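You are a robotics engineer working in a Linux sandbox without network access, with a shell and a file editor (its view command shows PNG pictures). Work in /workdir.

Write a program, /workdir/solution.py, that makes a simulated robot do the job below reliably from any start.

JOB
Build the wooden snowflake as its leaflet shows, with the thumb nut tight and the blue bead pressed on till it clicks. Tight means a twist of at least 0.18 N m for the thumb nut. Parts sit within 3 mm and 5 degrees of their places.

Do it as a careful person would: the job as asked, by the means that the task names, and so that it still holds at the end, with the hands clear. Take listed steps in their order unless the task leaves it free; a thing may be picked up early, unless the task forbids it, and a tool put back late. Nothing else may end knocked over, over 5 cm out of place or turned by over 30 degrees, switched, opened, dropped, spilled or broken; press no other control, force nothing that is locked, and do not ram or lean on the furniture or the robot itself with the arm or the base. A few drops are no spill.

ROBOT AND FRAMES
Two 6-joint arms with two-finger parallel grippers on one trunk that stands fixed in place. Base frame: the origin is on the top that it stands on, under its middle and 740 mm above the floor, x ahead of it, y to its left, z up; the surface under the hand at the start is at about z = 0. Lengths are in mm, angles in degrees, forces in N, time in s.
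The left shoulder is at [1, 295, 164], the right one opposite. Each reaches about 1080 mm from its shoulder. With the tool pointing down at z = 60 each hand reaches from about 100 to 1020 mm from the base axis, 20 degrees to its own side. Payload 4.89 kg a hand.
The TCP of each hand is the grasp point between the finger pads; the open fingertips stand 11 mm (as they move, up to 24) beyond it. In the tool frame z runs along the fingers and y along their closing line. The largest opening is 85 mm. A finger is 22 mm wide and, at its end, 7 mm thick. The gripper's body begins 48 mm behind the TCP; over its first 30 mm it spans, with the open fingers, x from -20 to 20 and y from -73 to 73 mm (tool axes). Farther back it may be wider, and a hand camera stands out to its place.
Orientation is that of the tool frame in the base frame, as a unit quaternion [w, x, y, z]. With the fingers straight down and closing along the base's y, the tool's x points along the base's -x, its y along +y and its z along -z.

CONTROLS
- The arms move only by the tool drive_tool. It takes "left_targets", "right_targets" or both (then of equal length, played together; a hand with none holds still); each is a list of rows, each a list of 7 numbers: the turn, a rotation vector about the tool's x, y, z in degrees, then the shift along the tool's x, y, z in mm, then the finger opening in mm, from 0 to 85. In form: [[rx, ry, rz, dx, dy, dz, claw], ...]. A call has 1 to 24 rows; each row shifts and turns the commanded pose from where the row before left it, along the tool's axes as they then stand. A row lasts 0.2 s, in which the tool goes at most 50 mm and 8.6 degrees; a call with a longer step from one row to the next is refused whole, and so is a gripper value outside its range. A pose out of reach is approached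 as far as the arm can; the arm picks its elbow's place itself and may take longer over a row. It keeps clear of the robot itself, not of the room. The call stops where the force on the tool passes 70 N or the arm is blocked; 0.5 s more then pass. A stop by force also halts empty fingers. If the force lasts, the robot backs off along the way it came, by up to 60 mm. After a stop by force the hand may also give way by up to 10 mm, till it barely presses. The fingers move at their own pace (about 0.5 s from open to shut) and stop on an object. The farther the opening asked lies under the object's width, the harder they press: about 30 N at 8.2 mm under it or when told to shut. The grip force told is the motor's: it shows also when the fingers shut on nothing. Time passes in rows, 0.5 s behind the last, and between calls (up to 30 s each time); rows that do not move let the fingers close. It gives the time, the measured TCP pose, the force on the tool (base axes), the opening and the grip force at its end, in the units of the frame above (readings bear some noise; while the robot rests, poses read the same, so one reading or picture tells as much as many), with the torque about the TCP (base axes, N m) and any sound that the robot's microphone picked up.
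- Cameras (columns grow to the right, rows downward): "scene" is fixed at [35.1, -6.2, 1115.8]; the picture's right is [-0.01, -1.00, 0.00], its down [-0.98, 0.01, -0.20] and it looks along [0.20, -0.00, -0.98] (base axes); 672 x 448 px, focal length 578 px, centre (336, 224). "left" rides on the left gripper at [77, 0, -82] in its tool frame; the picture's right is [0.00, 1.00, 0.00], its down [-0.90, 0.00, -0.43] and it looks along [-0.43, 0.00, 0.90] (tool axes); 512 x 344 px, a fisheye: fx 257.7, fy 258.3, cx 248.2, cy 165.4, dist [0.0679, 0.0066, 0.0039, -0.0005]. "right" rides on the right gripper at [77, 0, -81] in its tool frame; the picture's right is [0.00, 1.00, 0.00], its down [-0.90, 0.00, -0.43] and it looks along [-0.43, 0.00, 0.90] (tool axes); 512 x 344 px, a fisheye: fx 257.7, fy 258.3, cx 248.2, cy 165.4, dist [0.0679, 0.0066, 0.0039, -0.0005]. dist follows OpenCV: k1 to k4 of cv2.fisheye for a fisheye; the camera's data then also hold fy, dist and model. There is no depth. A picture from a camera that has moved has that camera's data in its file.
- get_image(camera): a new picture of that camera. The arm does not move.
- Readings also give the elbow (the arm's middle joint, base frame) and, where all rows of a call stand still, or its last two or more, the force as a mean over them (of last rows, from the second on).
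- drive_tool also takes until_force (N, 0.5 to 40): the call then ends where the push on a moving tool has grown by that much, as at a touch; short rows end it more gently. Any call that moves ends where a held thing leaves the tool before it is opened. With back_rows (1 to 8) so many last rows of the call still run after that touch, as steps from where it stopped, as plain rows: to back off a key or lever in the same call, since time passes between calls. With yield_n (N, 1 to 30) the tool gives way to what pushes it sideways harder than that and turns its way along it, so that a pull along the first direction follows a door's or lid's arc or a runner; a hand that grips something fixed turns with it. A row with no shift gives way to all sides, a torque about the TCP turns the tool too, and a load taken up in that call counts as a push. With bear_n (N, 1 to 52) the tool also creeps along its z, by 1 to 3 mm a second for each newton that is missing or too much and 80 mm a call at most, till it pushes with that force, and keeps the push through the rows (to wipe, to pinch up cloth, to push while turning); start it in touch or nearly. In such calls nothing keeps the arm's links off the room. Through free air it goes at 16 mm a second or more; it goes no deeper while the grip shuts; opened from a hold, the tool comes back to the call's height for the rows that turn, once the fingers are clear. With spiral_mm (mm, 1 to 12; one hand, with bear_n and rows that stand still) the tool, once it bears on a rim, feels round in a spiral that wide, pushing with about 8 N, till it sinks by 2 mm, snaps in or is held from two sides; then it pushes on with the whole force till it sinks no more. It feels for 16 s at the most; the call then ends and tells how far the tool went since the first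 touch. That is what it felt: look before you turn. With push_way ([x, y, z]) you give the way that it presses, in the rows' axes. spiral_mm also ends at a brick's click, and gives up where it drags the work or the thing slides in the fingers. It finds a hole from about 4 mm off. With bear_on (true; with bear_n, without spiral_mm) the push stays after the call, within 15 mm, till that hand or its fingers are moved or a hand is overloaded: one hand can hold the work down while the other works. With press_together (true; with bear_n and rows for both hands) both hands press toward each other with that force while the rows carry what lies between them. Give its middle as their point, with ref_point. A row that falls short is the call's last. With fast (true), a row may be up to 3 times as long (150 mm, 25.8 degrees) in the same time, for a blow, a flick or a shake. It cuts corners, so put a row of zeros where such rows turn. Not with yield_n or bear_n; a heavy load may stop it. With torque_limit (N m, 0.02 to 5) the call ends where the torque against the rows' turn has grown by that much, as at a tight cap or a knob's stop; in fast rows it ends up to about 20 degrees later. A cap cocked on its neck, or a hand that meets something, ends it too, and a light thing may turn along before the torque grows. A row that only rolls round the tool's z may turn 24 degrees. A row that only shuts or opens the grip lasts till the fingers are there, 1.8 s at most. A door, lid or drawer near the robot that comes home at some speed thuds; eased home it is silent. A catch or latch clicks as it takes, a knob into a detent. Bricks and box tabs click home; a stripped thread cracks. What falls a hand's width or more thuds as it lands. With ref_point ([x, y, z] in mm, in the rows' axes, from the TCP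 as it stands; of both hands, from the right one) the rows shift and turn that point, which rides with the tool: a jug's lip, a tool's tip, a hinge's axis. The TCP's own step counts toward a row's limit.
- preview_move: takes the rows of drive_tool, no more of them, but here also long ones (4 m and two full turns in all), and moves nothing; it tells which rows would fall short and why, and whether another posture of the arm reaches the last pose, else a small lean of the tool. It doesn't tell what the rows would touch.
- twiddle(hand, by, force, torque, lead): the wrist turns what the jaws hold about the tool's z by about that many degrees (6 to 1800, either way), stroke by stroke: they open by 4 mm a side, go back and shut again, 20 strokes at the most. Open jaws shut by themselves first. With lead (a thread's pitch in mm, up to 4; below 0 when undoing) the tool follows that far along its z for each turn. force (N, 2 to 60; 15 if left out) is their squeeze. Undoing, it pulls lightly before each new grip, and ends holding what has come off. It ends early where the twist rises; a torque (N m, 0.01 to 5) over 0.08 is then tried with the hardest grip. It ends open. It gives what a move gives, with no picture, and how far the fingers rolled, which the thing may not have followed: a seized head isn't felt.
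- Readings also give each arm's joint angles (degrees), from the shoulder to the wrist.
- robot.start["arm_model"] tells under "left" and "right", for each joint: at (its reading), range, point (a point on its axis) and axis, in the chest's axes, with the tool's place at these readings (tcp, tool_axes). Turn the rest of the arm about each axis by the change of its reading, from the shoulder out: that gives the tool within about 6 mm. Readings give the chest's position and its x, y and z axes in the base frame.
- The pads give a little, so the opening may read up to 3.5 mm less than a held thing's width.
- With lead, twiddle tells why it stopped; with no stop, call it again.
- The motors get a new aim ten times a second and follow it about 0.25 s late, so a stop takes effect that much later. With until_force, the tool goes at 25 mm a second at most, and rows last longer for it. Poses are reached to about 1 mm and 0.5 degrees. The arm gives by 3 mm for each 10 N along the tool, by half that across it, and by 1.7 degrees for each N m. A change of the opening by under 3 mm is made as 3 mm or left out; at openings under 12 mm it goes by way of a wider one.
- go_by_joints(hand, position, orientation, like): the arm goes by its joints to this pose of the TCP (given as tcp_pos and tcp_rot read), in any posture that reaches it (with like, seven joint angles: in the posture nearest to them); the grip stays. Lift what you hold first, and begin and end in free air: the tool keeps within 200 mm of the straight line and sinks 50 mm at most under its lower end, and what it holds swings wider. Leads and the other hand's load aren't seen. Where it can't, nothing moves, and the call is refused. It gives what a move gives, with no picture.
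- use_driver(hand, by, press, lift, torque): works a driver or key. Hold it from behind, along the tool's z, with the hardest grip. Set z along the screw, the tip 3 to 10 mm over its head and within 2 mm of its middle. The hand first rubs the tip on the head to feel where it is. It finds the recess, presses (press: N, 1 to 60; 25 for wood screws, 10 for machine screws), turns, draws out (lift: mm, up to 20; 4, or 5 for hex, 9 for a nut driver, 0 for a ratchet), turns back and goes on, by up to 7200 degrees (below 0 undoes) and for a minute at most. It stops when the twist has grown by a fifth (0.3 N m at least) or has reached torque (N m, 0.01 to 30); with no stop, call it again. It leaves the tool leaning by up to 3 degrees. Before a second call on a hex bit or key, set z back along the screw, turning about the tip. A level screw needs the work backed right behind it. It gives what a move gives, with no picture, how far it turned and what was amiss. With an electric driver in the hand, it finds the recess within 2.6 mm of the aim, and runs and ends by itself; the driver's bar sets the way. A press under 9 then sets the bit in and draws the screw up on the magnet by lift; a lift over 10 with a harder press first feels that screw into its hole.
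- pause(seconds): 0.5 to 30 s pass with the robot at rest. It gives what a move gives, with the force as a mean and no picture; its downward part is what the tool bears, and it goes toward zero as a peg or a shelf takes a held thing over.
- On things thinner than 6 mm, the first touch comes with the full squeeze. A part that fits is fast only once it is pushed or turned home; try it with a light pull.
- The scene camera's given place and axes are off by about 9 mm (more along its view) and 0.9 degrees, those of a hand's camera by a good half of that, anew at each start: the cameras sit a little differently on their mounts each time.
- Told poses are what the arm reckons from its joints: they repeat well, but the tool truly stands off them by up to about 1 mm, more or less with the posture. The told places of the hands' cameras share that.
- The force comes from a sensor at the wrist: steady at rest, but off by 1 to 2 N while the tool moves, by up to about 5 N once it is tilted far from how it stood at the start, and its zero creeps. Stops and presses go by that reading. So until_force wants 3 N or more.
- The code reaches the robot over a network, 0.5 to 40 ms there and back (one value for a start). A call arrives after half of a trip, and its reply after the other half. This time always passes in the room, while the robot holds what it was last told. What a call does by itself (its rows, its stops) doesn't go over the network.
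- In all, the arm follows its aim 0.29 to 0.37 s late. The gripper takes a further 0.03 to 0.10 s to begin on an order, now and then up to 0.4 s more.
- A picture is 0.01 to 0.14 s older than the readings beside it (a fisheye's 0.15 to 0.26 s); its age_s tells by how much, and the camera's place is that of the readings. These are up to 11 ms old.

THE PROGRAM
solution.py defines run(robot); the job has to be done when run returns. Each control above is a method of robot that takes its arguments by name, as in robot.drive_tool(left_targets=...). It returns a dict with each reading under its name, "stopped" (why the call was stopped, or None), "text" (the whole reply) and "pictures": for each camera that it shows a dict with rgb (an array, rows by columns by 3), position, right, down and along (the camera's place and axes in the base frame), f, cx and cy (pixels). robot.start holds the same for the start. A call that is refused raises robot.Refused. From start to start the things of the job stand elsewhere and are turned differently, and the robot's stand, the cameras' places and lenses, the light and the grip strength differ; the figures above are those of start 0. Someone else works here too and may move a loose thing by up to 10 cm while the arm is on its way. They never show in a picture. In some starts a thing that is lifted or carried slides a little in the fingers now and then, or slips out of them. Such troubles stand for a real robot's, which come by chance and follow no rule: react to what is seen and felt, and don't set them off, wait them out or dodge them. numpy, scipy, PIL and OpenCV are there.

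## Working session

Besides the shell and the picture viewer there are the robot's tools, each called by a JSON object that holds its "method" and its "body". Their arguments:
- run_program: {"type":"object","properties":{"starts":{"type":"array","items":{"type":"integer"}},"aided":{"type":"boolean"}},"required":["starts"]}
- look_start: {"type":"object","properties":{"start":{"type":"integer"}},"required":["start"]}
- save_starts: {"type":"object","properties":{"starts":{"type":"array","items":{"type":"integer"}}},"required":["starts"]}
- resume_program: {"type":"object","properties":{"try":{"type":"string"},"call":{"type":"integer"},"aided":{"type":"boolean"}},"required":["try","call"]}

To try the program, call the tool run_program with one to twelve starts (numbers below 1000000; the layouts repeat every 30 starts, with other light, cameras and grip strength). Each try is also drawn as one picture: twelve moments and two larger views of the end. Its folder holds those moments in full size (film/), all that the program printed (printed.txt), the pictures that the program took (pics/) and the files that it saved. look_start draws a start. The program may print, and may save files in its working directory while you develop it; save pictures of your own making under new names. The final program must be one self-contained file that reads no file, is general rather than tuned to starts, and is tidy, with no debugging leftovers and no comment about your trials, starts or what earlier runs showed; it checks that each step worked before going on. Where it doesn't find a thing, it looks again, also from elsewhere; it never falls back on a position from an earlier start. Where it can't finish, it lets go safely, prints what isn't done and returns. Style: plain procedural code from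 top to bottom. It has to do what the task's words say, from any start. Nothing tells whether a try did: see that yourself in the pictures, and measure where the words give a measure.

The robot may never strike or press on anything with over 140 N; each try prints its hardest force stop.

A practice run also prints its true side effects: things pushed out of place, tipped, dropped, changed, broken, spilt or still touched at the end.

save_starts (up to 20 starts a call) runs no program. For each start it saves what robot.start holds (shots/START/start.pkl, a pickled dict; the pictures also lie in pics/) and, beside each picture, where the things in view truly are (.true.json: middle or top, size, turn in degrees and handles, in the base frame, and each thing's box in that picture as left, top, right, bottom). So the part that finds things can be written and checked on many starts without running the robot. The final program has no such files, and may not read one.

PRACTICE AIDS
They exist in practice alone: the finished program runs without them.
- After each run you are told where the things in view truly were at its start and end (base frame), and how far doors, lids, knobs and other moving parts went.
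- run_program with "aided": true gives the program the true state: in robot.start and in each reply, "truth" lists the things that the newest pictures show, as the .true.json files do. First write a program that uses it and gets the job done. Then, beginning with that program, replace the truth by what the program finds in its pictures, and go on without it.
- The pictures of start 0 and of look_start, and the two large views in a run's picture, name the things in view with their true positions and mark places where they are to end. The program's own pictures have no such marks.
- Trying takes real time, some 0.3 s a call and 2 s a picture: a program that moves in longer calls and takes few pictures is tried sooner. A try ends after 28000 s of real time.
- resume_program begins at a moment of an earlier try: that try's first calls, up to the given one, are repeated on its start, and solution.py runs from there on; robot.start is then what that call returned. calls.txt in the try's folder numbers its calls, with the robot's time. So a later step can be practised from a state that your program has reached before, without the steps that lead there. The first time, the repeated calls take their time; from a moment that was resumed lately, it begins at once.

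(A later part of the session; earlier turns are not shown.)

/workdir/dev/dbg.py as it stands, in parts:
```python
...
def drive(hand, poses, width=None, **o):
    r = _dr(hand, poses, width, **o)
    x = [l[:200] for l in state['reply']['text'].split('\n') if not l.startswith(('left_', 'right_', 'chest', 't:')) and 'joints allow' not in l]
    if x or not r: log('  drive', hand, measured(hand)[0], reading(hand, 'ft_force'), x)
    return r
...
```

```bash
cd /workdir; grep -v "obs\|plan\| fit " runs/018_start1/log.txt | awk '/RAD/{f=1} f' | cut -c1-220 | head -150
```

```text
[674] RAD [ 289.4  -103.55    2.04] -0.5/-0.1 0.5/-0.4 0.6/0.2 -0.2/0.4 -0.1/1.0 0.1/-0.3 0.2/0.2 0.1/-0.1 0.3/-0.2 0.2/-0.1 -0.6/-0.5 -0.0/-0.1 -0.7/0.5 -0.4/-0.0 -0.7/-0.8 -0.6/0.1
[686] took right cover [ 436.38 -503.72    0.  ] cost 0 w 33.2 34.1 [ 0.2   0.09 29.8 ]
[690] hub 77 [ 289.61 -103.65    2.15]
[695]   sink 12.4 [-0.05 -0.68] right 53.8 33.2 [ 289.7 -104.1   42.2] [-0.8  0.4 -0.1] 0.02 [1.2 1.5 0.2]
[706] took right nut [ 472.55 -404.85   -0.  ] cost 0 w 27.5 29.0 [-0.22 -0.1  26.6 ]
[711] hub 79 [ 289.38 -103.49    2.03]
[715]   drive right [ 290.3 -105.    60.4] [-1.   0.2  0.3] ["stopped in row 8 (right hand): the force on the tool changed by as much as was asked; the commanded pose now lies on the row's line, as far along as the tool 
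[715]   sink 33.8 [-0.08  0.15] right -66.0 27.5 [ 290.3 -105.    60.4] [-1.   0.2  0.3] 0.01 [1.1 1.8 0.2]
[719] hub 80 [ 289.47 -103.67    2.03]
[722] hub 81 [ 289.7  -103.46    2.03]
[722] RAD [ 289.7  -103.46    2.03] -0.9/-0.3 -0.1/-0.3 0.3/0.3 -0.5/0.4 -0.5/1.2 0.1/0.2 0.1/0.6 0.3/0.3 0.5/0.2 0.6/-0.0 0.0/-0.4 0.6/-0.2 -0.5/0.5 -0.1/-0.4 -0.6/-1.1 -0.8/-0.1
[722] hold left [-150.  150.] 14 220
[726] hub 82 [ 289.69 -103.48    2.03]
[738] hub 83 [ 290.06 -103.84    1.94]
[756]   stroke False False left -150.1 40.0 [ 290.2 -103.6   56.5] [1.4 0.7 0.1] -0.01 [-0.8 -0.5  0.3]
[774]   stroke False False left -150.6 39.6 [ 290.5 -104.6   56.8] [0.5 1.2 0. ] -0.01 [-1.  -0.4  0.4]
[792]   stroke False False left -150.4 39.6 [ 290.2 -104.    57.3] [0.3 1.4 0.5] 0.0 [-0.9 -0.1  0.2]
[812]   stroke False False left -150.1 40.0 [ 290.3 -103.8   57.3] [0.5 1.2 0.8] -0.01 [-1.  -0.3  0.5]
[826] hub 84 [ 290.27 -103.9     0.37]
[829] hub 85 [ 290.37 -103.79    0.34]
[829] RAD [ 290.37 -103.79    0.34] -0.5/-0.4 -0.5/-0.2 -0.5/-0.3 -0.4/-0.1 -0.5/-0.3 -0.1/-0.1 0.2/-0.3 0.4/-0.2 -0.0/-0.2 0.3/-0.0 0.2/-0.2 0.2/-0.2 0.1/-0.3 -0.1/-0.2 -0.4/-0.4 -0.3/-0.3
[829] hold left [-150.  150.] 14 220
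[833] hub 86 [ 290.35 -103.82    0.34]
[844] hub 87 [ 291.27 -104.4     0.26]
[863]   stroke False False left -150.0 39.6 [ 290.4 -105.3   57.4] [ 0.6  0.4 -0.5] 0.0 [-0.5 -0.1  0. ]
[882]   stroke False False left -149.8 39.3 [ 290.9 -104.    55.7] [1.1 1.1 0.4] 0.0 [-0.7 -0.1 -0.2]
[902]   stroke False False left -149.8 40.0 [ 291.5 -104.7   56.2] [ 0.7 -0.2  0.3] 0.01 [-0.9 -0.3  0.1]
[914]   drive left [ 291.2 -105.5   56.9] [0.6 0.7 0.2] ['stopped in row 9 (left hand): the torque grew by the amount asked; the commanded pose is now the measured one']
[915]   step left 83.2 27.5 [ 291.1 -105.5   56.9] [0.4 0.8 0.7] 0.06 [-0.5 -0.4 -0.1]
[917]   step left 80.6 27.5 [ 291.1 -105.5   56.9] [0.4 0.5 0.8] 0.05 [-0.6 -0.1  0.1]
[918]   step left 78.6 27.5 [ 291.3 -105.3   56.9] [1.5 2.3 0.1] 0.21 [-1.7 -1.   0. ]
[920]   step left 76.1 27.5 [ 291.5 -105.2   56.9] [1.7 1.4 0.5] 0.24 [-1.7 -1.3 -0.2]
[921]   step left 73.4 27.5 [ 291.7 -105.1   56.9] [2.2 2.4 0.8] 0.26 [-2.1 -1.4 -0.1]
[922]   step left 71.2 27.5 [ 291.7 -105.1   56.9] [2.1 1.5 0.6] 0.29 [-1.8 -1.7 -0.1]
[924]   stroke True True left 70.6 39.6 [ 291.6 -105.2   56.9] [ 0.9 -0.1  0.6] 0.0 [-0.6 -0.5  0. ]
[933] hub 88 [ 291.75 -104.62   -1.3 ]
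[936] hub 89 [ 291.82 -104.69   -1.28]
[943] hub 90 [ 291.53 -104.82   -1.32]
[943] RAD [ 291.53 -104.82   -1.32] 0.6/-0.2 0.5/-0.2 0.1/-0.2 0.6/-0.2 0.8/-0.5 0.9/-0.4 0.7/-0.5 1.2/-0.4 0.7/-0.5 0.2/-0.0 0.1/-0.1 0.1/0.0 -0.4/-0.1 -0.3/0.1 -0.2/0.3 0.0/0.1
[956] took right bead [ 616.1  -450.24    0.  ] cost 0 w 17.7 24.1 [ 0.14 -0.05 25.7 ]
[961]   bead 93 [0.16 1.01] (np.float32(0.845456), np.float64(0.7916666666666666))
[961] hub 93 [ 291.67 -104.58   -1.32]
[964]   drive right [ 292.1 -105.3   68.8] [-1.   0.3  0.5] ["stopped in row 6 (right hand): the force on the tool changed by as much as was asked; the commanded pose now lies on the row's line, as far along as the tool 
[964]   sink 43.1 [0.47 0.21] right 163.7 17.7 [ 292.1 -105.3   68.8] [-1.   0.3  0.5] -0.01 [0.9 0.6 0.9]
[982]   drive right [ 293.  -105.1   68.8] [-2.8  2.   7.8] ['the right tool went since the first touch: [0.6, 0.0, 0.0]']
[982]   spiral right 163.5 17.7 [ 293.  -105.1   68.8] [-2.8  2.   7.8] -0.01 [1.2 0.6 0.8]
[990]   drive right [ 293.  -105.3   85. ] [-0.7  0.   0.9] ["stopped in row 10 (right hand): the force on the tool changed by as much as was asked; the commanded pose now lies on the row's line, as far along as the tool
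[990]   top right 163.5 0.0 [ 293.  -105.3   85. ] [-0.7  0.   0.9] 0.01 [1.2 0.6 0.3]
[993]   drive right [ 294.  -104.1   83.1] [-8.  -2.1 46.3] ['heard: snap']
[993]   pressed right 163.4 0.0 [ 294.  -104.1   83.1] [-8.  -2.1 46.3] 0.01 [1.1 0.4 0.7]
[996] hub 97 [ 293.14 -103.72   -1.7 ]
[1005] hub 98 [ 293.03 -103.75   -1.72]
[1005] RAD [ 293.03 -103.75   -1.72] 5.7/-0.1 3.3/0.1 2.2/0.8 4.1/0.2 3.0/0.7 5.9/0.1 5.3/0.1 5.3/-0.1 5.2/0.0 5.5/-0.3 3.8/-0.5 4.4/-0.4 5.0/-0.4 3.9/-0.5 2.3/-0.4 3.5/-0.2
[1150] hub 99 [ 291.1  -100.39   -1.9 ]
[1154] hub 100 [ 291.4  -100.19   -1.92]
[1154] RAD [ 291.4  -100.19   -1.92] -0.6/-1.0 -0.9/0.8 -0.8/-0.4 -0.2/1.5 -0.4/1.6 0.9/1.5 2.9/1.1 3.9/1.0 -0.0/1.9 3.8/0.2 2.9/-0.7 1.3/-1.1 1.1/-1.0 1.3/-1.0 2.6/-0.7 2.6/-1.0
[1215] hub 101 [291.28 -99.91  -2.17]
[1215] RAD [291.28 -99.91  -2.17] 0.0/-0.7 -0.2/0.4 -0.4/-0.1 -0.1/1.3 -0.2/1.4 0.6/1.3 -0.5/1.1 1.1/1.1 -0.3/0.2 0.4/-0.0 -0.2/-0.4 1.4/-0.8 1.3/-0.8 1.2/-0.6 -0.2/-1.6 1.2/-0.8
```

View /workdir/runs/018_start1/film.png

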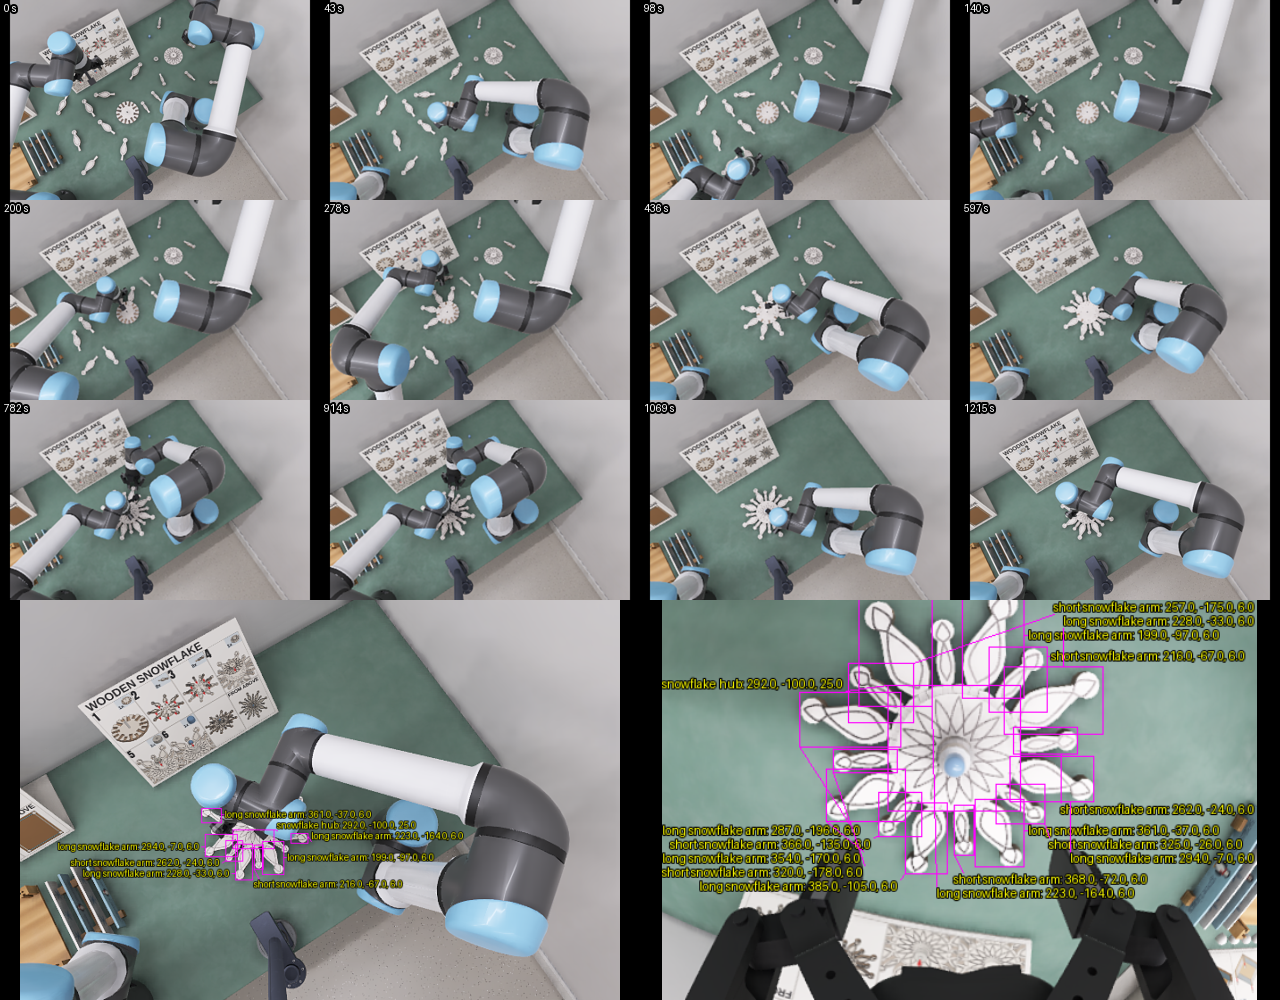

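```bash
cd /workdir && grep -v "obs\|plan" runs/018_start3/log.txt | awk '/RAD/{f=1} f' | cut -c1-200 | head -170
```

```text
[760] RAD [324.05  76.2   41.36] -0.6/-0.6 0.4/-0.2 0.5/-0.3 -0.1/0.4 0.1/1.4 0.3/0.6 0.1/0.7 0.1/-0.1 -0.2/0.3 -0.1/0.5 -0.4/-0.0 -0.5/0.7 -0.1/-0.4 0.3/0.3 -0.5/-1.2 -0.6/-0.7
[772] took left cover [ 494.86 -210.22    0.  ] cost 0 w 34.0 44.5 [-0.    0.05 29.7 ]
[775]   fit 84 hole d [ 0.21 -0.41] -0.0 z 0.0 [-0. -0.] vis 1.0 fit 1.0 1.0
[775]   fit 84 flake d [ 0.08 -0.  ] -0.08 z -0.0 [-0.  0.] vis 0.59 fit 0.72 543
[775]   fit 84 hub d [0.19 0.39] 0.18 z 0.0 [ 0. -0.] vis 0.88 fit 1.0 50
[775] hub 84 [324.    76.67  41.28]
[781]   sink 12.4 [ 0.99 -0.03] left -16.1 34.0 [325.2  77.1  42.1] [ 0.2 -0.6  0.6] 0.01 [0.9 0.2 0. ]
[794] took left nut [210.42 -90.15   0.  ] cost 0 w 26.0 43.8 [ 0.    0.04 26.2 ]
[798]   fit 86 hole d [-0.04  0.24] 0.0 z -0.0 [ 0. -0.] vis 1.0 fit 1.0 1.0
[798]   fit 86 flake d [ 0.   -0.39] -0.02 z -0.0 [-0.  0.] vis 0.57 fit 0.7 701
[798]   fit 86 hub d [ 0.15 -0.07] 0.07 z 0.0 [ 0. -0.] vis 0.94 fit 0.93 80
[798] hub 86 [324.42  76.43  41.26]
[802]   drive left [325.1  76.1  75.5] [-0.4 -0.6  0. ] ["stopped in row 4 (left hand): the force on the tool changed by as much as was asked; the commanded pose now lies on the row's line, as far alo
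[802]   sink 49.3 [ 0.49 -0.26] left -5.9 26.0 [325.1  76.1  75.5] [-0.4 -0.6  0. ] 0.0 [ 0.7  0.1 -0.5]
[820]   drive left [325.5  77.   60. ] [-2.9 -0.3  8.8] ['the left tool went since the first touch: [0.6, 0.8, -0.1]']
[821]   drive left [325.6  76.9  60. ] [-0.2 -0.2  1.7] ["stopped in row 1 (left hand): the force on the tool changed by as much as was asked; the commanded pose now lies on the row's line, as far alo
[821]   sink 33.8 [0.99 0.54] left -6.2 26.0 [325.6  76.9  60. ] [-0.2 -0.2  1.7] 0.03 [ 0.8  0.1 -0.2]
[826]   fit 87 flake d [-0.64 -0.24] -0.84 z 0.0 [ 0. -0.] vis 0.97 fit 0.86 736
[826]   fit 87 hub d [ 1.21 -0.24] -0.25 z 0.0 [ 0. -0.] vis 1.0 fit 1.0 80
[826] hub 87 [325.17  76.44  41.16]
[831]   fit 88 flake d [-0.77  0.38] -0.86 z 0.0 [ 0. -0.] vis 0.98 fit 0.86 736
[831]   fit 88 hub d [ 1.15 -0.17] -0.37 z 0.0 [0. 0.] vis 1.0 fit 1.0 80
[831] hub 88 [325.32  76.84  41.14]
[831] RAD [325.32  76.84  41.14] -0.0/0.2 0.1/0.5 -0.2/1.0 0.6/1.2 0.3/0.9 1.3/1.1 2.0/0.9 2.6/0.5 2.8/-0.1 3.2/-0.6 2.6/-1.2 2.2/-1.4 1.6/-1.7 1.6/-1.4 0.7/-1.0 0.6/-0.5
[897]   fit 89 flake d [-1.38  0.69] -1.08 z -0.0 [-0. -0.] vis 0.98 fit 0.68 736
[897]   fit 89 hub d [ 1.06 -0.55] -0.32 z 0.0 [ 0. -0.] vis 1.0 fit 1.0 80
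[897] hub 89 [324.99  76.7   40.92]
[901]   fit 90 flake d [-1.13  0.38] -1.07 z -0.0 [-0. -0.] vis 0.98 fit 0.67 736
[901]   fit 90 hub d [ 1.11 -0.51] -0.14 z 0.0 [ 0. -0.] vis 1.0 fit 0.99 80
[901] hub 90 [325.07  76.57  40.93]
[901] RAD [325.07  76.57  40.93] 0.3/0.7 0.6/0.8 0.2/1.1 0.9/0.9 0.3/0.9 1.2/0.7 0.2/0.2 0.4/0.1 -0.5/-1.6 -0.6/-0.7 -0.4/-1.6 -0.6/-1.0 1.3/-1.9 0.0/-0.7 0.8/0.0 0.8/0.1
[901] hold left [-150.  150.] 8 220
[912]   fit 91 flake d [0.27 0.38] -1.09 z -0.0 [-0. -0.] vis 0.96 fit 0.72 736
[912]   fit 91 hub d [ 1.1  -0.55] -0.09 z 0.0 [-0. -0.] vis 1.0 fit 1.0 80
[912] hub 91 [326.22  77.34  40.91]
[923]   fit 92 flake d [-2.08  0.53] -0.06 z -0.0 [-0. -0.] vis 0.74 fit 0.62 736
[923]   fit 92 hub d [ 0.91 -0.54] -0.25 z 0.0 [-0. -0.] vis 0.94 fit 1.0 80
[923] hub 92 [325.34  76.55  40.85]
[940]   stroke False False left -150.3 39.6 [325.7  76.4  56.2] [-0.2  0.   0.2] 0.02 [0.  1.9 0. ]
[957]   stroke False False left -149.9 40.0 [325.6  76.   56.5] [ 0.1 -0.9  0.7] 0.0 [ 0.2  1.8 -0.1]
[975]   stroke False False left -150.4 39.6 [325.9  76.   56.9] [-0.1 -0.2 -0.1] 0.0 [ 0.   1.5 -0.3]
[991]   stroke False False left -150.3 39.6 [325.9  76.2  56.9] [-0.2 -0.4 -0.2] -0.01 [-0.1  1.9 -0.4]
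[1003]   fit 93 flake d [-0.9  1. ] -0.98 z -0.0 [-0. -0.] vis 0.96 fit 0.8 736
[1003]   fit 93 hub d [ 0.4  -0.55] -0.64 z 0.0 [-0. -0.] vis 1.0 fit 1.0 80
[1003] hub 93 [326.66  76.54  41.02]
[1009]   fit 94 flake d [-0.18  0.66] -1.0 z -0.0 [-0. -0.] vis 0.96 fit 0.82 736
[1009]   fit 94 hub d [ 0.35 -0.49] -0.6 z 0.0 [-0. -0.] vis 1.0 fit 1.0 80
[1009] hub 94 [326.68  76.78  41.  ]
[1009] RAD [326.68  76.78  41.  ] 0.2/0.2 0.1/0.3 -0.3/0.6 0.9/0.4 1.0/0.4 1.9/0.3 0.9/-0.0 0.9/-0.3 1.1/0.2 -0.2/-1.1 -0.2/-0.7 -0.3/-1.1 0.6/0.2 -0.5/-0.8 0.3/-0.4 0.8/-0.2
[1021]   fit 95 flake d [-0.37  0.31] -0.97 z -0.0 [-0. -0.] vis 0.96 fit 0.73 736
[1021]   fit 95 hub d [ 0.22 -0.45] -0.48 z 0.0 [-0. -0.] vis 1.0 fit 1.0 80
[1021] hub 95 [326.65  76.56  41.03]
[1024]   fit 96 flake d [-0.08  0.78] -1.0 z -0.0 [-0. -0.] vis 0.96 fit 0.75 736
[1024]   fit 96 hub d [ 0.18 -0.49] -0.43 z 0.0 [-0.  0.] vis 1.0 fit 1.0 80
[1024] hub 96 [326.53  76.84  41.  ]
[1031]   fit 97 flake d [-0.7   0.04] -0.93 z -0.0 [0. 0.] vis 0.96 fit 0.72 736
[1031]   fit 97 hub d [ 0.21 -0.46] -0.66 z 0.0 [ 0. -0.] vis 1.0 fit 1.0 80
[1031] hub 97 [326.44  76.19  41.07]
[1031] RAD [326.44  76.19  41.07] 0.8/0.4 1.1/0.2 0.5/0.0 1.4/-0.1 1.2/-1.2 -0.5/-0.9 0.3/0.1 0.2/-0.9 0.5/-0.1 -0.9/-1.2 -0.9/-0.5 -1.0/-0.7 0.5/0.3 -0.8/-0.2 0.4/0.3 1.1/0.3
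[1031] hold left [-150.  150.] 8 220
[1034]   fit 98 flake d [-0.24  0.31] -0.91 z -0.0 [0. 0.] vis 0.96 fit 0.72 736
[1034]   fit 98 hub d [ 0.22 -0.44] -0.58 z 0.0 [ 0. -0.] vis 1.0 fit 1.0 80
[1034] hub 98 [326.52  76.07  41.09]
[1046]   fit 99 flake d [-0.85  0.9 ] -0.15 z -0.0 [-0. -0.] vis 0.75 fit 0.64 736
[1046]   fit 99 hub d [ 0.2  -0.46] -0.49 z 0.0 [ 0. -0.] vis 0.98 fit 1.0 80
[1046] hub 99 [325.74  75.98  40.94]
[1065]   stroke False False left -150.0 40.0 [325.7  75.8  56.4] [-0.5  0.4  0.9] 0.0 [-0.1  1.8 -1. ]
[1082]   stroke False False left -150.0 39.6 [325.5  75.5  56.2] [-0.5 -0.8 -0.2] 0.0 [ 0.2  1.6 -1.2]
[1099]   stroke False False left -150.1 39.2 [325.7  76.   56.6] [-0.8 -0.1  0.5] 0.0 [ 0.2  1.4 -1. ]
[1109]   drive left [326.1  75.7  57.2] [-0.5  0.1  0.8] ['stopped in row 8 (left hand): the torque grew by the amount asked; the commanded pose is now the measured one']
[1111]   step left 89.9 26.0 [326.1  75.7  57.2] [-0.2  0.1  0.6] 0.06 [ 0.   1.7 -1.2]
[1112]   step left 87.2 26.0 [326.1  75.7  57.2] [ 0.4  0.1 -0.1] 0.07 [ 0.2  1.6 -1.1]
[1114]   step left 84.9 26.0 [326.1  75.6  57.2] [ 0.2 -1.   0.5] 0.18 [-0.3  2.7 -0.8]
[1115]   step left 82.7 26.0 [326.2  75.4  57.3] [-0.2 -1.4  0.3] 0.2 [-0.7  2.8 -1. ]
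[1116]   step left 80.1 26.0 [326.3  75.2  57.3] [ 0.4 -1.1 -0.2] 0.24 [-0.8  3.1 -1. ]
[1118]   step left 77.8 26.0 [326.3  75.3  57.3] [-0.1 -1.1 -0.2] 0.28 [-0.7  3.4 -1.1]
[1119]   step left 75.2 26.0 [326.3  75.4  57.4] [ 1.6 -3.4  0.1] 0.35 [-1.   4.1 -1.3]
[1120]   stroke True True left 74.7 40.0 [326.3  75.4  57.4] [-0.6 -1.   0. ] 0.01 [ 0.3  1.6 -0.7]
[1129]   fit 100 flake d [-0.98  0.12] -0.07 z -0.0 [0. 0.] vis 0.96 fit 0.88 736
[1129]   fit 100 hub d [-0.12  0.12] -0.68 z 0.0 [-0. -0.] vis 1.0 fit 1.0 80
[1129] hub 100 [326.73  75.47  38.93]
[1134]   fit 101 flake d [0.5 0.1] -0.07 z -0.0 [-0.  0.] vis 0.96 fit 0.86 736
[1134]   fit 101 hub d [-0.14  0.2 ] -0.61 z 0.0 [-0. -0.] vis 1.0 fit 1.0 80
[1134] hub 101 [326.83  75.93  38.93]
[1134] RAD [326.83  75.93  38.93] 0.3/-0.8 0.1/-0.3 -0.6/-0.2 0.9/-0.0 1.0/-0.0 0.5/0.4 1.0/0.1 1.1/0.3 0.5/0.5 0.7/0.1 -0.1/-0.1 -0.1/-0.1 0.0/-0.5 0.1/-0.5 0.4/-0.9 1.2/-0.9
[1147] took right bead [ 654.61 -255.97    0.  ] cost 0 w 17.6 33.5 [-0.11  0.   25.8 ]
[1153]   bead 104 [ 0.01 -0.01] (np.float32(0.83909833), np.float64(0.2916666666666667))
[1153] !! bead: the bead has shifted in the fingers
[1161] put [340.   290.   199.97]
[1170] took right bead [ 340.29  289.26 -160.08] cost 0 w 17.6 33.9 [-0.09 -0.03 25.7 ]
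[1174]   bead 107 [0.3  0.05] (np.float32(0.8366112), np.float64(0.5))
[1174] !! bead: the bead has shifted in the fingers
[1189] put [ 360.   -120.    218.63]
[1198] took right bead [ 360.54 -120.68 -141.35] cost 0 w 18.0 37.1 [ 0.01 -0.16 26.3 ]
[1202]   bead 110 [0.57 0.44] (np.float32(0.8557397), np.float64(0.4583333333333333))
[1202] !! bead: the bead has shifted in the fingers
[1209] put [ 380.   -120.    227.05]
[1218] took right bead [ 380.72 -120.4  -132.7 ] cost 0 w 17.2 29.3 [ 0.5   0.28 26.6 ]
[1221]   bead 113 [0.87 0.21] (np.float32(0.8159099), np.float64(0.7083333333333334))
[1221]   fit 113 flake d [ 0.01 -0.27] 0.02 z -0.0 [ 0. -0.] vis 0.53 fit 0.78 718
[1221]   fit 113 hub d [-0.15  0.09] -0.71 z 0.0 [ 0. -0.] vis 0.79 fit 1.0 80
[1221] hub 113 [326.82  75.7   38.95]
[1225]   drive right [326.1  75.2  69.7] [0.6 0.  1. ] ["stopped in row 6 (right hand): the force on the tool changed by as much as was asked; the commanded pose now lies on the row's line, as far alo
[1225]   sink 43.1 [-0.05  0.26] right 107.7 17.2 [326.1  75.2  69.7] [0.6 0.  1. ] 0.01 [-0.5 -0.5 -0.4]
[1243]   drive right [326.8  75.6  69.4] [-1.   0.4  7.5] ['the right tool went since the first touch: [0.6, 0.3, 0.0]']
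[1243]   spiral right 108.1 17.2 [326.8  75.6  69.4] [-1.   0.4  7.5] 0.01 [-0.5 -0.7 -0.5]
[1252]   drive right [326.7  75.2  84.9] [0.3 0.5 1.6] ["stopped in row 11 (right hand): the force on the tool changed by as much as was asked; the commanded pose now lies on the row's line, as far al
[1252]   top right 107.7 0.0 [326.7  75.2  84.9] [0.3 0.5 1.6] 0.03 [-0.2 -0.5 -0.2]
[1254]   drive right [327.4  75.9  82.8] [-6.  -8.1 47.8] ['heard: snap']
[1254]   pressed right 107.7 0.0 [327.4  75.9  82.8] [-6.  -8.1 47.8] 0.02 [-0.3 -0.6 -0.1]
[1257]   fit 117 flake d [-0.21  0.52] -0.28 z 0.0 [ 0. -0.] vis 0.94 fit 0.56 736
[1257]   fit 117 hub d [ 0.67 -0.22] 0.13 z 0.0 [ 0. -0.] vis 1.0 fit 1.0 80
[1257] hub 117 [326.99  76.22  38.72]
[1266]   fit 118 flake d [ 0.28 -0.07] -0.23 z 0.0 [-0.  0.] vis 0.96 fit 0.63 736
[1266]   fit 118 hub d [ 0.69 -0.06] 0.11 z 0.0 [-0. -0.] vis 1.0 fit 1.0 80
[1266] hub 118 [327.83  76.73  38.77]
[1266] RAD [327.83  76.73  38.77] 1.5/0.6 2.9/0.9 3.1/0.5 3.1/1.2 4.2/0.6 5.6/1.1 4.8/0.9 6.7/0.4 3.5/-0.3 4.2/-0.8 2.9/-1.2 4.0/-1.3 -0.2/-2.3 1.8/-1.0 0.6/-1.4 0.7/-0.1
[1376]   fit 119 flake d [-0.18 -0.48] -0.59 z -0.0 [-0. -0.] vis 0.96 fit 0.74 736
[1376]   fit 119 hub d [ 0.32 -0.63] 0.3 z 0.0 [ 0. -0.] vis 1.0 fit 1.0 80
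[1376] hub 119 [328.64  75.94  38.41]
[1380]   fit 120 flake d [-0.36  0.92] -0.59 z -0.0 [-0.  0.] vis 0.96 fit 0.77 736
[1380]   fit 120 hub d [ 0.31 -0.71] 0.33 z 0.0 [-0.  0.] vis 1.0 fit 1.0 80
[1380] hub 120 [328.47  76.07  38.41]
[1380] RAD [328.47  76.07  38.41] 2.7/0.0 1.1/0.3 -0.4/1.1 1.1/0.3 0.8/1.1 0.1/0.2 -0.1/-0.2 -0.0/-0.1 -0.6/-0.5 -0.7/-0.2 -0.4/-0.6 -0.6/-0.1 -0.1/-0.5 -0.5/0.3 0.3/-0.1 1.7/0.3
[1402]   fit 121 flake d [-0.57  0.36] -0.51 z -0.0 [ 0. -0.] vis 0.96 fit 0.77 736
[1402]   fit 121 hub d [ 0.41 -0.44] 0.36 z 0.0 [-0. -0.] vis 1.0 fit 1.0 80
[1402] hub 121 [328.39  75.9   38.49]
[1407]   fit 122 flake d [-0.17  1.07] -0.54 z -0.0 [-0. -0.] vis 0.96 fit 0.82 736
[1407]   fit 122 hub d [ 0.32 -0.51] 0.49 z 0.0 [-0.  0.] vis 1.0 fit 1.0 80
[1407] hub 122 [328.16  76.42  38.46]
[1407] RAD [328.16  76.42  38.46] -0.5/-0.3 0.8/-0.1 -1.1/0.8 0.4/0.4 0.2/1.3 -0.4/0.6 -0.4/0.3 -0.1/0.4 -0.5/-0.5 -0.4/0.2 0.1/-0.2 0.2/0.1 0.7/-0.6 0.2/-0.2 0.8/-0.7 0.5/0.0
```

```bash
cd /workdir && grep -v "plan" runs/018_start4/log.txt | cut -c1-190 | awk '/site/{f=1} f' | head -90; cat dev/sh.py dev/ld.py
```

```text
[102] site [325.    25.     4.88] [400.5   28.37   4.88] {'back': np.float64(695.0), 'right': np.float64(-535.0), 'leaflets': [(np.float64(465.0), np.float64(-1305.0), np.float64(-535.0)), (
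[106]   drive right [274.  -90.3 101.9] [0.5 0.  0.3] ['head pan, tilt: [13.5, 62.7]']
[107] obs 19 right [263. -20. 173.] seen sss list bchllllllllnssssssss
[109]   drive right [266.2 -41.6  55.7] [-0.4 -0.1  0.3] ['head pan, tilt: [13.5, 62.7]']
[112]   drive right [266.5 -41.6  27.5] [-0.1 -0.3  0.6] ['head pan, tilt: [13.5, 62.7]']
[112]   drive right [266.4 -41.5  25.5] [0.  0.4 0.5] ['head pan, tilt: [13.5, 62.7]']
[114]   drive right [266.5 -41.6  26.2] [0.1 0.3 0.4] ['head pan, tilt: [13.5, 62.7]']
[115]   drive right [266.2 -41.7  55.9] [-0.1 -0.1 -0.6] ['head pan, tilt: [13.5, 62.7]']
[115] took right short [270.67 -68.89  99.09] cost 0 w 19.5 33.6 [27.77 -0.02 26.2 ]
[116]   drive right [ 179.8 -100.1   56.4] [ 0.3  0.2 -0.5] ['head pan, tilt: [13.5, 62.7]']
[119]   drive right [ 179.5 -100.4   26.5] [-0.1 -0.1  0.1] ['head pan, tilt: [13.5, 62.7]']
[120]   drive right [ 179.5 -100.4   26.3] [-0.2  0.1  0.4] ['head pan, tilt: [13.5, 62.7]']
[121]   drive right [ 179.2 -100.8   68.2] [-0.2  0.2 -1. ] ['head pan, tilt: [13.5, 62.7]']
[121] put [ 200.   -120.    136.81]
[123]   drive right [300.7  85.8 103. ] [-0.3 -0.1 -0.2] ['head pan, tilt: [13.5, 62.7]']
[124] obs 20 right [247. 132. 174.] seen lsss list bchllllllllnssssssss
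[126]   drive right [263.9 117.5  56.4] [ 0.  -0.1  0. ] ['head pan, tilt: [13.5, 62.7]']
[129]   drive right [263.7 117.5  27.4] [0.  0.3 0.1] ['head pan, tilt: [13.5, 62.7]']
[129]   drive right [263.6 117.8  26.5] [-0.4  0.2  0.1] ['head pan, tilt: [13.5, 62.7]']
[130]   drive right [263.6 117.8  26.5] [-0.2 -0.1  0.4] ['head pan, tilt: [13.5, 62.7]']
[132]   drive right [263.8 117.5  56. ] [-0.2  0.2 -0.9] ['head pan, tilt: [13.5, 62.7]', 'stopped in row 3 (right hand): the held thing left the tool; the commanded pose is now the measured
[132] !! fit_arm: the short part slipped out
[133]   drive right [263.8 117.5  55.9] [-0.4  0.3 -0.6] ['head pan, tilt: [13.5, 62.7]']
[134]   drive right [263.7 117.5  97.9] [-0.3  0.1  0.1] ['head pan, tilt: [13.5, 62.7]']
[136]   drive right [386.2 -63.2 102.4] [-0.8  0.4  0.1] ['head pan, tilt: [13.5, 62.7]']
[137] obs 21 right [316. -53. 173.] seen hs list bchllllllllnsssssss
[138]   drive right [391.7 -64.8  56.3] [-0.3 -0.2  1. ] ['head pan, tilt: [13.5, 62.7]']
[141]   drive right [392.1 -64.6  26.4] [0.3 0.  0.6] ['head pan, tilt: [13.5, 62.7]']
[142]   drive right [392.1 -64.6  26.5] [-0.3 -0.4  1.6] ['head pan, tilt: [13.5, 62.7]']
[143]   drive right [391.8 -64.8  56.3] [ 0.1 -0.1 -0.2] ['head pan, tilt: [13.5, 62.7]']
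[143] took right short [364.61 -60.38 351.05] cost 0 w 19.5 34.3 [27.7   0.17 26.5 ]
[145]   drive right [ 383.2 -285.2   56.3] [0.3 0.5 0. ] ['head pan, tilt: [13.5, 62.7]']
[148]   drive right [ 383.6 -285.    27.1] [-0.6  0.6  0.9] ['head pan, tilt: [13.5, 62.7]']
[149]   drive right [ 383.5 -285.    27.1] [-0.5  0.3  0.8] ['head pan, tilt: [13.5, 62.7]']
[150]   drive right [ 383.4 -285.    69.1] [-0.4  0.1 -0.2] ['head pan, tilt: [13.5, 62.7]']
[150] put [ 360.   -270.    326.31]
[154]   drive right [420.8 243.1 103.2] [-0.2 -0.4  0.4] ['head pan, tilt: [13.5, 62.7]']
[155] obs 22 right [400. 174. 174.] seen ll list bchllllllllnsssssss
[157]   drive right [413.6 216.9  55.4] [-0.4  0.   0.7] ['head pan, tilt: [13.5, 62.7]']
[160]   drive right [413.3 217.   24.6] [-0.2  0.1  0.8] ['head pan, tilt: [13.5, 62.7]']
[161]   drive right [413.2 217.   24.8] [-0.3  0.4  0.3] ['head pan, tilt: [13.5, 62.7]']
[162]   drive right [414.2 217.2  54.4] [0.2 0.3 0.3] ['head pan, tilt: [13.5, 62.7]']
[162] took right long [414.62 222.77  72.41] cost 0 w 35.7 42.6 [-6.09  0.02 24.8 ]
[164]   drive right [415.9 254.9  55.1] [-0.1 -0.2  0.2] ['head pan, tilt: [13.5, 62.7]']
[166]   drive right [415.7 255.5  25.2] [0.1 0.1 0.3] ['head pan, tilt: [13.5, 62.7]']
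[168]   drive right [415.8 255.5  25.1] [-0.1  0.1  0.8] ['head pan, tilt: [13.5, 62.7]']
[168]   drive right [415.7 255.4  67.8] [-0.4  0.3 -0.4] ['head pan, tilt: [13.5, 62.7]']
[168] put [420.   260.    48.61]
[171]   drive right [301.9  24.6 103.5] [0.  0.6 0.6] ['head pan, tilt: [13.5, 62.7]']
[172] obs 23 right [231.  23. 174.] seen hs list bchllllllllnsssssss
[174]   drive right [252.3  25.   56.7] [0.1 0.4 0.4] ['head pan, tilt: [13.5, 62.7]']
[176]   drive right [252.7  25.4  25.4] [-0.5  0.3  0.9] ['head pan, tilt: [13.5, 62.7]']
[177]   drive right [252.7  25.2  26.5] [ 0.  -0.3  0.5] ['head pan, tilt: [13.5, 62.7]']
[178]   drive right [252.7  25.2  26.5] [-0.4 -0.2  0.5] ['head pan, tilt: [13.5, 62.7]']
[179]   drive right [252.5  25.1  56.7] [-0.7  0.   0.1] ['head pan, tilt: [13.5, 62.7]']
[179] took right short [280.19  25.39 180.76] cost 0 w 19.5 35.1 [27.41 -0.19 26.5 ]
[182]   drive right [339.4 277.5  53.6] [-0.5 -0.4  0.3] ['head pan, tilt: [13.5, 62.7]']
[185]   drive right [339.5 277.6  26.8] [-0.9 -0.2  0.3] ['head pan, tilt: [13.5, 62.7]']
[186]   drive right [339.5 277.6  26.8] [-0.3  0.2  0.4] ['head pan, tilt: [13.5, 62.7]']
[187]   drive right [339.1 277.5  69.3] [-0.8  0.8  0.1] ['head pan, tilt: [13.5, 62.7]']
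[187] put [340.   250.    91.23]
[189]   drive right [398.8   6.3 103.5] [0.1 0.6 0. ] ['head pan, tilt: [13.5, 62.7]']
[190] obs 24 right [405.  78. 174.] seen h list bchllllllllnsssssss
[192]   drive right [400.   28.9  83. ] [-0.3 -0.1  0.5] ['head pan, tilt: [13.5, 62.7]']
[193]   drive right [401.3  27.8  83.2] [-0.6 -0.1  0.4] ['head pan, tilt: [13.5, 62.7]']
[194]   drive right [400.3  28.   82.2] [-0.3  0.4  0.2] ['head pan, tilt: [13.5, 62.7]']
[196]   drive right [400.   27.8  52. ] [-0.3 -0.2  0.5] ['head pan, tilt: [13.5, 62.7]']
[197]   drive right [400.   27.6  52. ] [-0.8 -0.1  1.1] ['head pan, tilt: [13.5, 62.7]']
[198]   drive right [399.7  27.4  81.9] [-0.8  0.1 -1.5] ['head pan, tilt: [13.5, 62.7]']
[198] took right hub [400.3   28.08   4.89] cost 0 w 5.7 41.1 [ 0.02 -0.53 52.  ]
[199]   drive right [325.1  24.9  82.2] [-0.2  0.4 -0.3] ['head pan, tilt: [13.5, 62.7]']
[202]   drive right [325.9  25.1  57.1] [-0.8 -0.1  1.7] ['head pan, tilt: [13.5, 62.7]', "stopped in row 10 (right hand): the force on the tool changed by as much as was asked; the commande
[203]   drive right [325.8  25.1  57. ] [-0.4  0.6  1. ] ['head pan, tilt: [13.5, 62.7]']
[204]   drive right [324.9  25.2  99.8] [0.3 0.3 0.3] ['head pan, tilt: [13.5, 62.7]']
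[204] put [325.    25.     4.88]
[207]   drive right [520.5 350.5  84.6] [-0.3  0.1  0.7] ['head pan, tilt: [13.5, 62.7]']
[208] obs 25 right [451. 371. 155.] seen ll list bchllllllllnsssssss
[210]   drive right [522.2 339.5  54.4] [-0.7  0.6  0.5] ['head pan, tilt: [13.5, 62.7]']
[211]   drive right [523.3 340.1  54.5] [-0.6 -0.3  0.6] ['head pan, tilt: [13.5, 62.7]']
[214]   drive right [523.4 340.5  24.8] [-0.3  0.3  0.6] ['head pan, tilt: [13.5, 62.7]']
[215]   drive right [523.5 340.5  25. ] [-0.3  0.3  1. ] ['head pan, tilt: [13.5, 62.7]']
[217]   drive right [522.7 340.1  54.3] [-0.3  0.2  0.1] ['head pan, tilt: [13.5, 62.7]']
[217] took right long [527.15 349.02 343.56] cost 0 w 35.7 42.7 [-5.18  0.03 25.  ]
[221]   drive right [233.4 101.6  54.1] [0.2 1.1 0.3] ['head pan, tilt: [13.5, 62.7]']
[222]   fit 26 long d [-0.23 -0.34] -3.81 z 1.16 [ 0.69 -0.05] vis 0.86 fit 1.0 71
[222]   fit 26 long d [-0.23 -0.35] -3.81 z 1.2 [ 0.66 -0.05] vis 0.86 fit 1.0 71
[222]   fit 26 hub d [ 0.01 -2.55] -1.55 z 0.0 [ 0. -0.] vis 0.31 fit 0.25 752
[222] !! fit_arm: the hub is not where it was
[225]   drive right [175.3 162.1  54.2] [0.  0.1 0.4] ['head pan, tilt: [13.5, 62.7]']
[228]   drive right [175.7 162.5  26.8] [0.3 0.  2.9] ['head pan, tilt: [13.5, 62.7]']
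exec(open('/workdir/dev/ld.py').read())
run=sys.argv[1]; ns=list(map(int,sys.argv[2:]))
ims=[]
for n in ns:
    im=load(run,n)[0]['rgb'].copy(); cv2.putText(im,str(n),(4,16),0,0.5,(255,0,0),1); ims.append(im)
sheet(ims,'/workdir/pics/a.png',3 if len(ns)>4 else 2,1 if len(ns)>4 else 1.4)
import sys, pickle, numpy as np, cv2
src = ''.join(open(f'/workdir/src/p{i}.py').read() for i in range(1,9) if __import__('os').path.exists(f'/workdir/src/p{i}.py'))
exec(src)
np.set_printoptions(precision=2, suppress=True, linewidth=200)
def load(run, n):
    p = pickle.load(open(f'/workdir/runs/{run}/v{n}.pkl','rb'))
    p['rgb'] = cv2.imdecode(p['jpg'], 1)[..., ::-1]
    v = make_view(p, p['pose'], p['width'], p['mount'], p['colour'])
    v['rgb'] = p['rgb']
    return v, p
def sheet(ims, name, cols=2, scale=1):
    ims = [cv2.resize(np.ascontiguousarray(i), None, fx=scale, fy=scale, interpolation=cv2.INTER_CUBIC) for i in ims]
    while len(ims) % cols: ims.append(0*ims[0])
    cv2.imwrite(name, np.vstack([np.hstack(ims[i:i+cols]) for i in range(0,len(ims),cols)])[..., ::-1])
```

View /workdir/runs/018_start4/film.png

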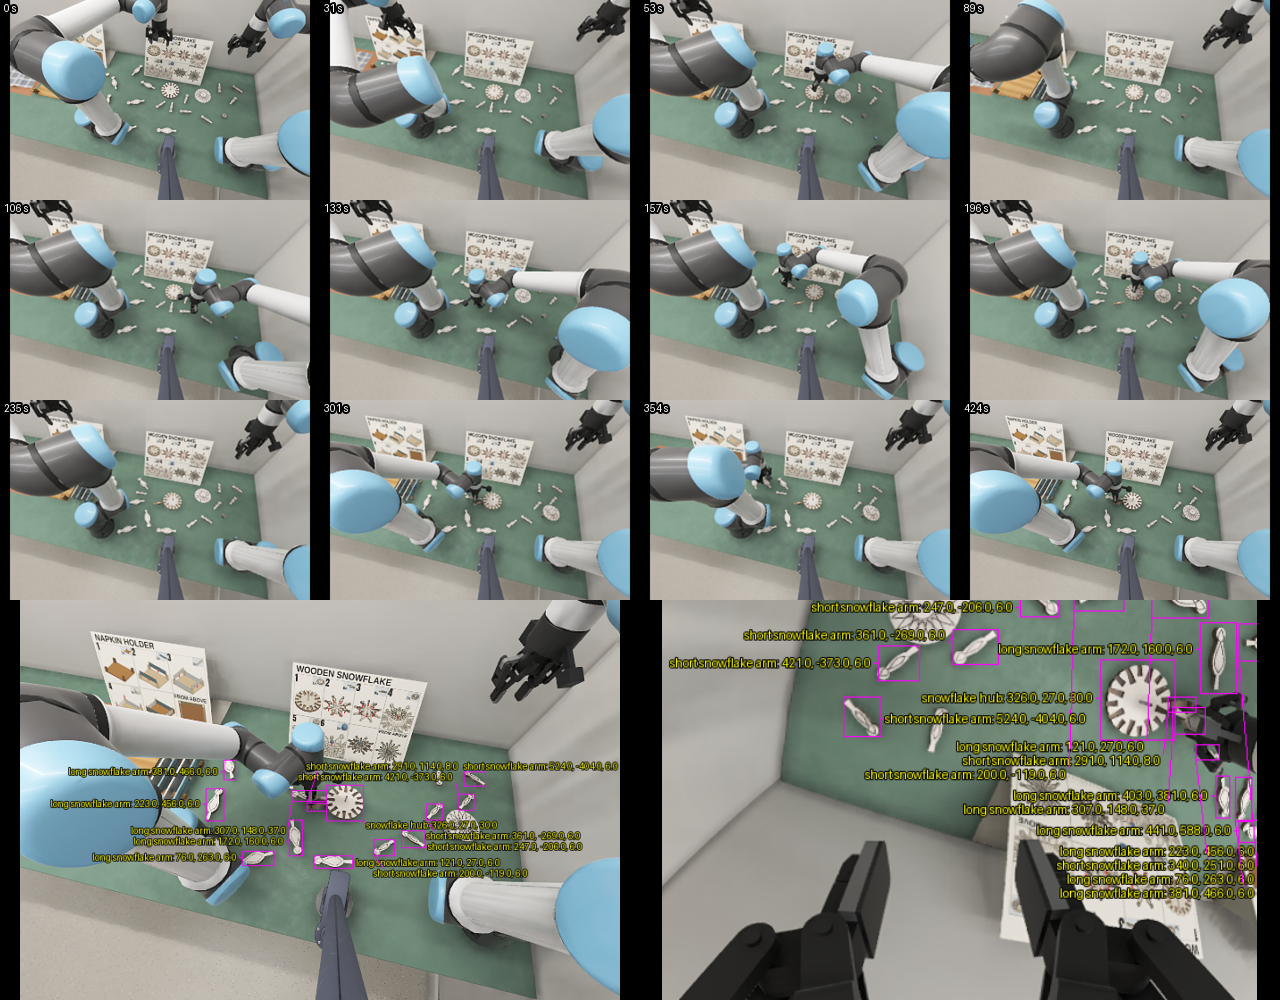

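```bash
cd /workdir && sed -i "s/'chest', 't:')/'chest', 't:', 'head pan')/" dev/dbg.py && python dev/sh.py 018_start4 20 23 24 26 27 28 && grep -v "plan\|head pan, tilt: [^,]*, [^,]*\]'\]$" runs/018_start4/log.txt | cut -c1-170 | awk '/hub is not/{f=1} f' | head -50
```

```text
[222] !! fit_arm: the hub is not where it was
[230] put [170.   160.   206.47]
[242]   fit 27 hub d [-0.18 -0.62] 0.37 z 0.0 [0. 0.] vis 1.0 fit 0.72 752
[242] hub 27 [333.79  24.98  12.37]
[242] obs 27 left [369. 103. 297.] seen hlss list bchllllllllsssssss
[248] obs 28 left [ 430. -119.  177.] seen sc list bchllllllllssssss
[256] took left cover [ 419.72 -171.44    0.  ] cost 0 w 33.9 42.0 [-0.15 -0.25 29.4 ]
[260]   drive left [ 329.6 -360.    36. ] [-0.6 -0.4  0.5] ['head pan, tilt: [13.5, 62.7]', "stopped in row 10 (left hand): the force on the tool changed by as much as wa
[262] put [ 330.   -360.     22.59]
[272] obs 29 left [287. 219. 185.] seen llllls list bchllllllllssssss
[279] took left long [266.07 267.53 111.49] cost 0 w 35.1 42.1 [-6.08 -0.04 24.5 ]
[281]   fit 30 long d [0.01 2.93] 4.33 z 0.0 [-0. -0.] vis 0.91 fit 0.08 69
[281]   fit 30 long d [ 1.96 -2.12] -0.73 z 0.04 [ 0.11 -0.01] vis 0.9 fit 0.13 69
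[281] !! fit_arm: the arm has shifted in the fingers
[289] put [340.   360.   178.83]
[291] obs 31 left [393. 359. 184.] seen lls list bchllllllllssssss
[298] took left long [340.32 359.87 178.98] cost 0 w 35.1 42.1 [-6.34 -0.03 25.2 ]
[302]   fit 32 long d [1.72 3.33] 4.79 z 0.01 [0. 0.] vis 0.93 fit 0.05 69
[302]   fit 32 long d [ 1.14 -2.36] -0.97 z 0.05 [ 0.12 -0.01] vis 0.91 fit 0.16 69
[302] !! fit_arm: the arm has shifted in the fingers
[309] put [250.   240.   134.02]
[311] obs 33 left [288. 202. 186.] seen lls list bchllllllllssssss
[319] took left long [250.46 239.72 134.21] cost 0 w 35.1 42.0 [-5.95  0.17 25.  ]
[323]   fit 34 long d [1.92 2.39] 3.16 z 0.0 [-0.  0.] vis 0.9 fit 0.06 69
[323]   fit 34 long d [ 1.26 -2.72] -3.35 z 0.0 [ 0.05 -0.  ] vis 0.9 fit 0.1 69
[323] !! fit_arm: the arm has shifted in the fingers
[330] put [260.   250.   103.23]
[332] obs 35 left [272. 197. 186.] seen llllls list bchllllllllssssss
[341] took left long [260.91 248.73 103.19] cost 0 w 35.1 41.5 [-6.04 -0.   24.6 ]
[343]   fit 36 long d [ 1.67 -1.51] 0.96 z -0.05 [-0.03  0.  ] vis 0.88 fit 0.15 69
[343]   fit 36 long d [ 1.65 -1.53] 0.92 z -0.05 [-0.02  0.01] vis 0.88 fit 0.13 69
[343] !! fit_arm: the arm has shifted in the fingers
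[350] put [400.   380.    60.06]
[352] obs 37 left [374. 334. 185.] seen l list bchllllllllssssss
[357]   drive left [394.1 378.8  33.7] [-0.5 -0.5  2.5] ['head pan, tilt: [13.5, 62.7]', "stopped in row 10 (left hand): the force on the tool changed by as much as was a
[357] !! fit_arm: the fingers met something beside the long part
[361] obs 38 left [380. 228. 182.] seen l list bchllllllllssssss
[368] took left long [412.61 272.15  54.25] cost 0 w 35.1 42.3 [-6.35 -0.01 24.3 ]
[371]   fit 39 long d [-0.51 -0.91] 1.81 z -0.05 [-0.02  0.  ] vis 0.88 fit 0.18 69
[371]   fit 39 long d [-0.51 -0.94] 1.76 z -0.05 [-0.02  0.  ] vis 0.88 fit 0.18 69
[371] !! fit_arm: the arm has shifted in the fingers
[378] put [430.   230.   115.98]
[381] obs 40 left [453. 184. 185.] seen ll list bchllllllllssssss
[385]   drive left [429.1 221.7  33. ] [-0.9 -0.5  2.5] ['head pan, tilt: [13.5, 62.7]', "stopped in row 11 (left hand): the force on the tool changed by as much as was a
[385] !! fit_arm: the fingers met something beside the long part
[390] obs 41 left [357. 331. 184.] seen ll list bchllllllllssssss
[390] !! fit_arm: the long part is not where it was
[394] obs 42 left [447. 178. 184.] seen ll list bchllllllllssssss
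[402] took left long [425.94 227.18 112.57] cost 0 w 35.1 42.3 [-5.73 -0.17 25.2 ]
[404]   fit 43 long d [ 0.03 -2.3 ] -1.31 z 0.11 [ 0.23 -0.01] vis 0.9 fit 0.15 69
```

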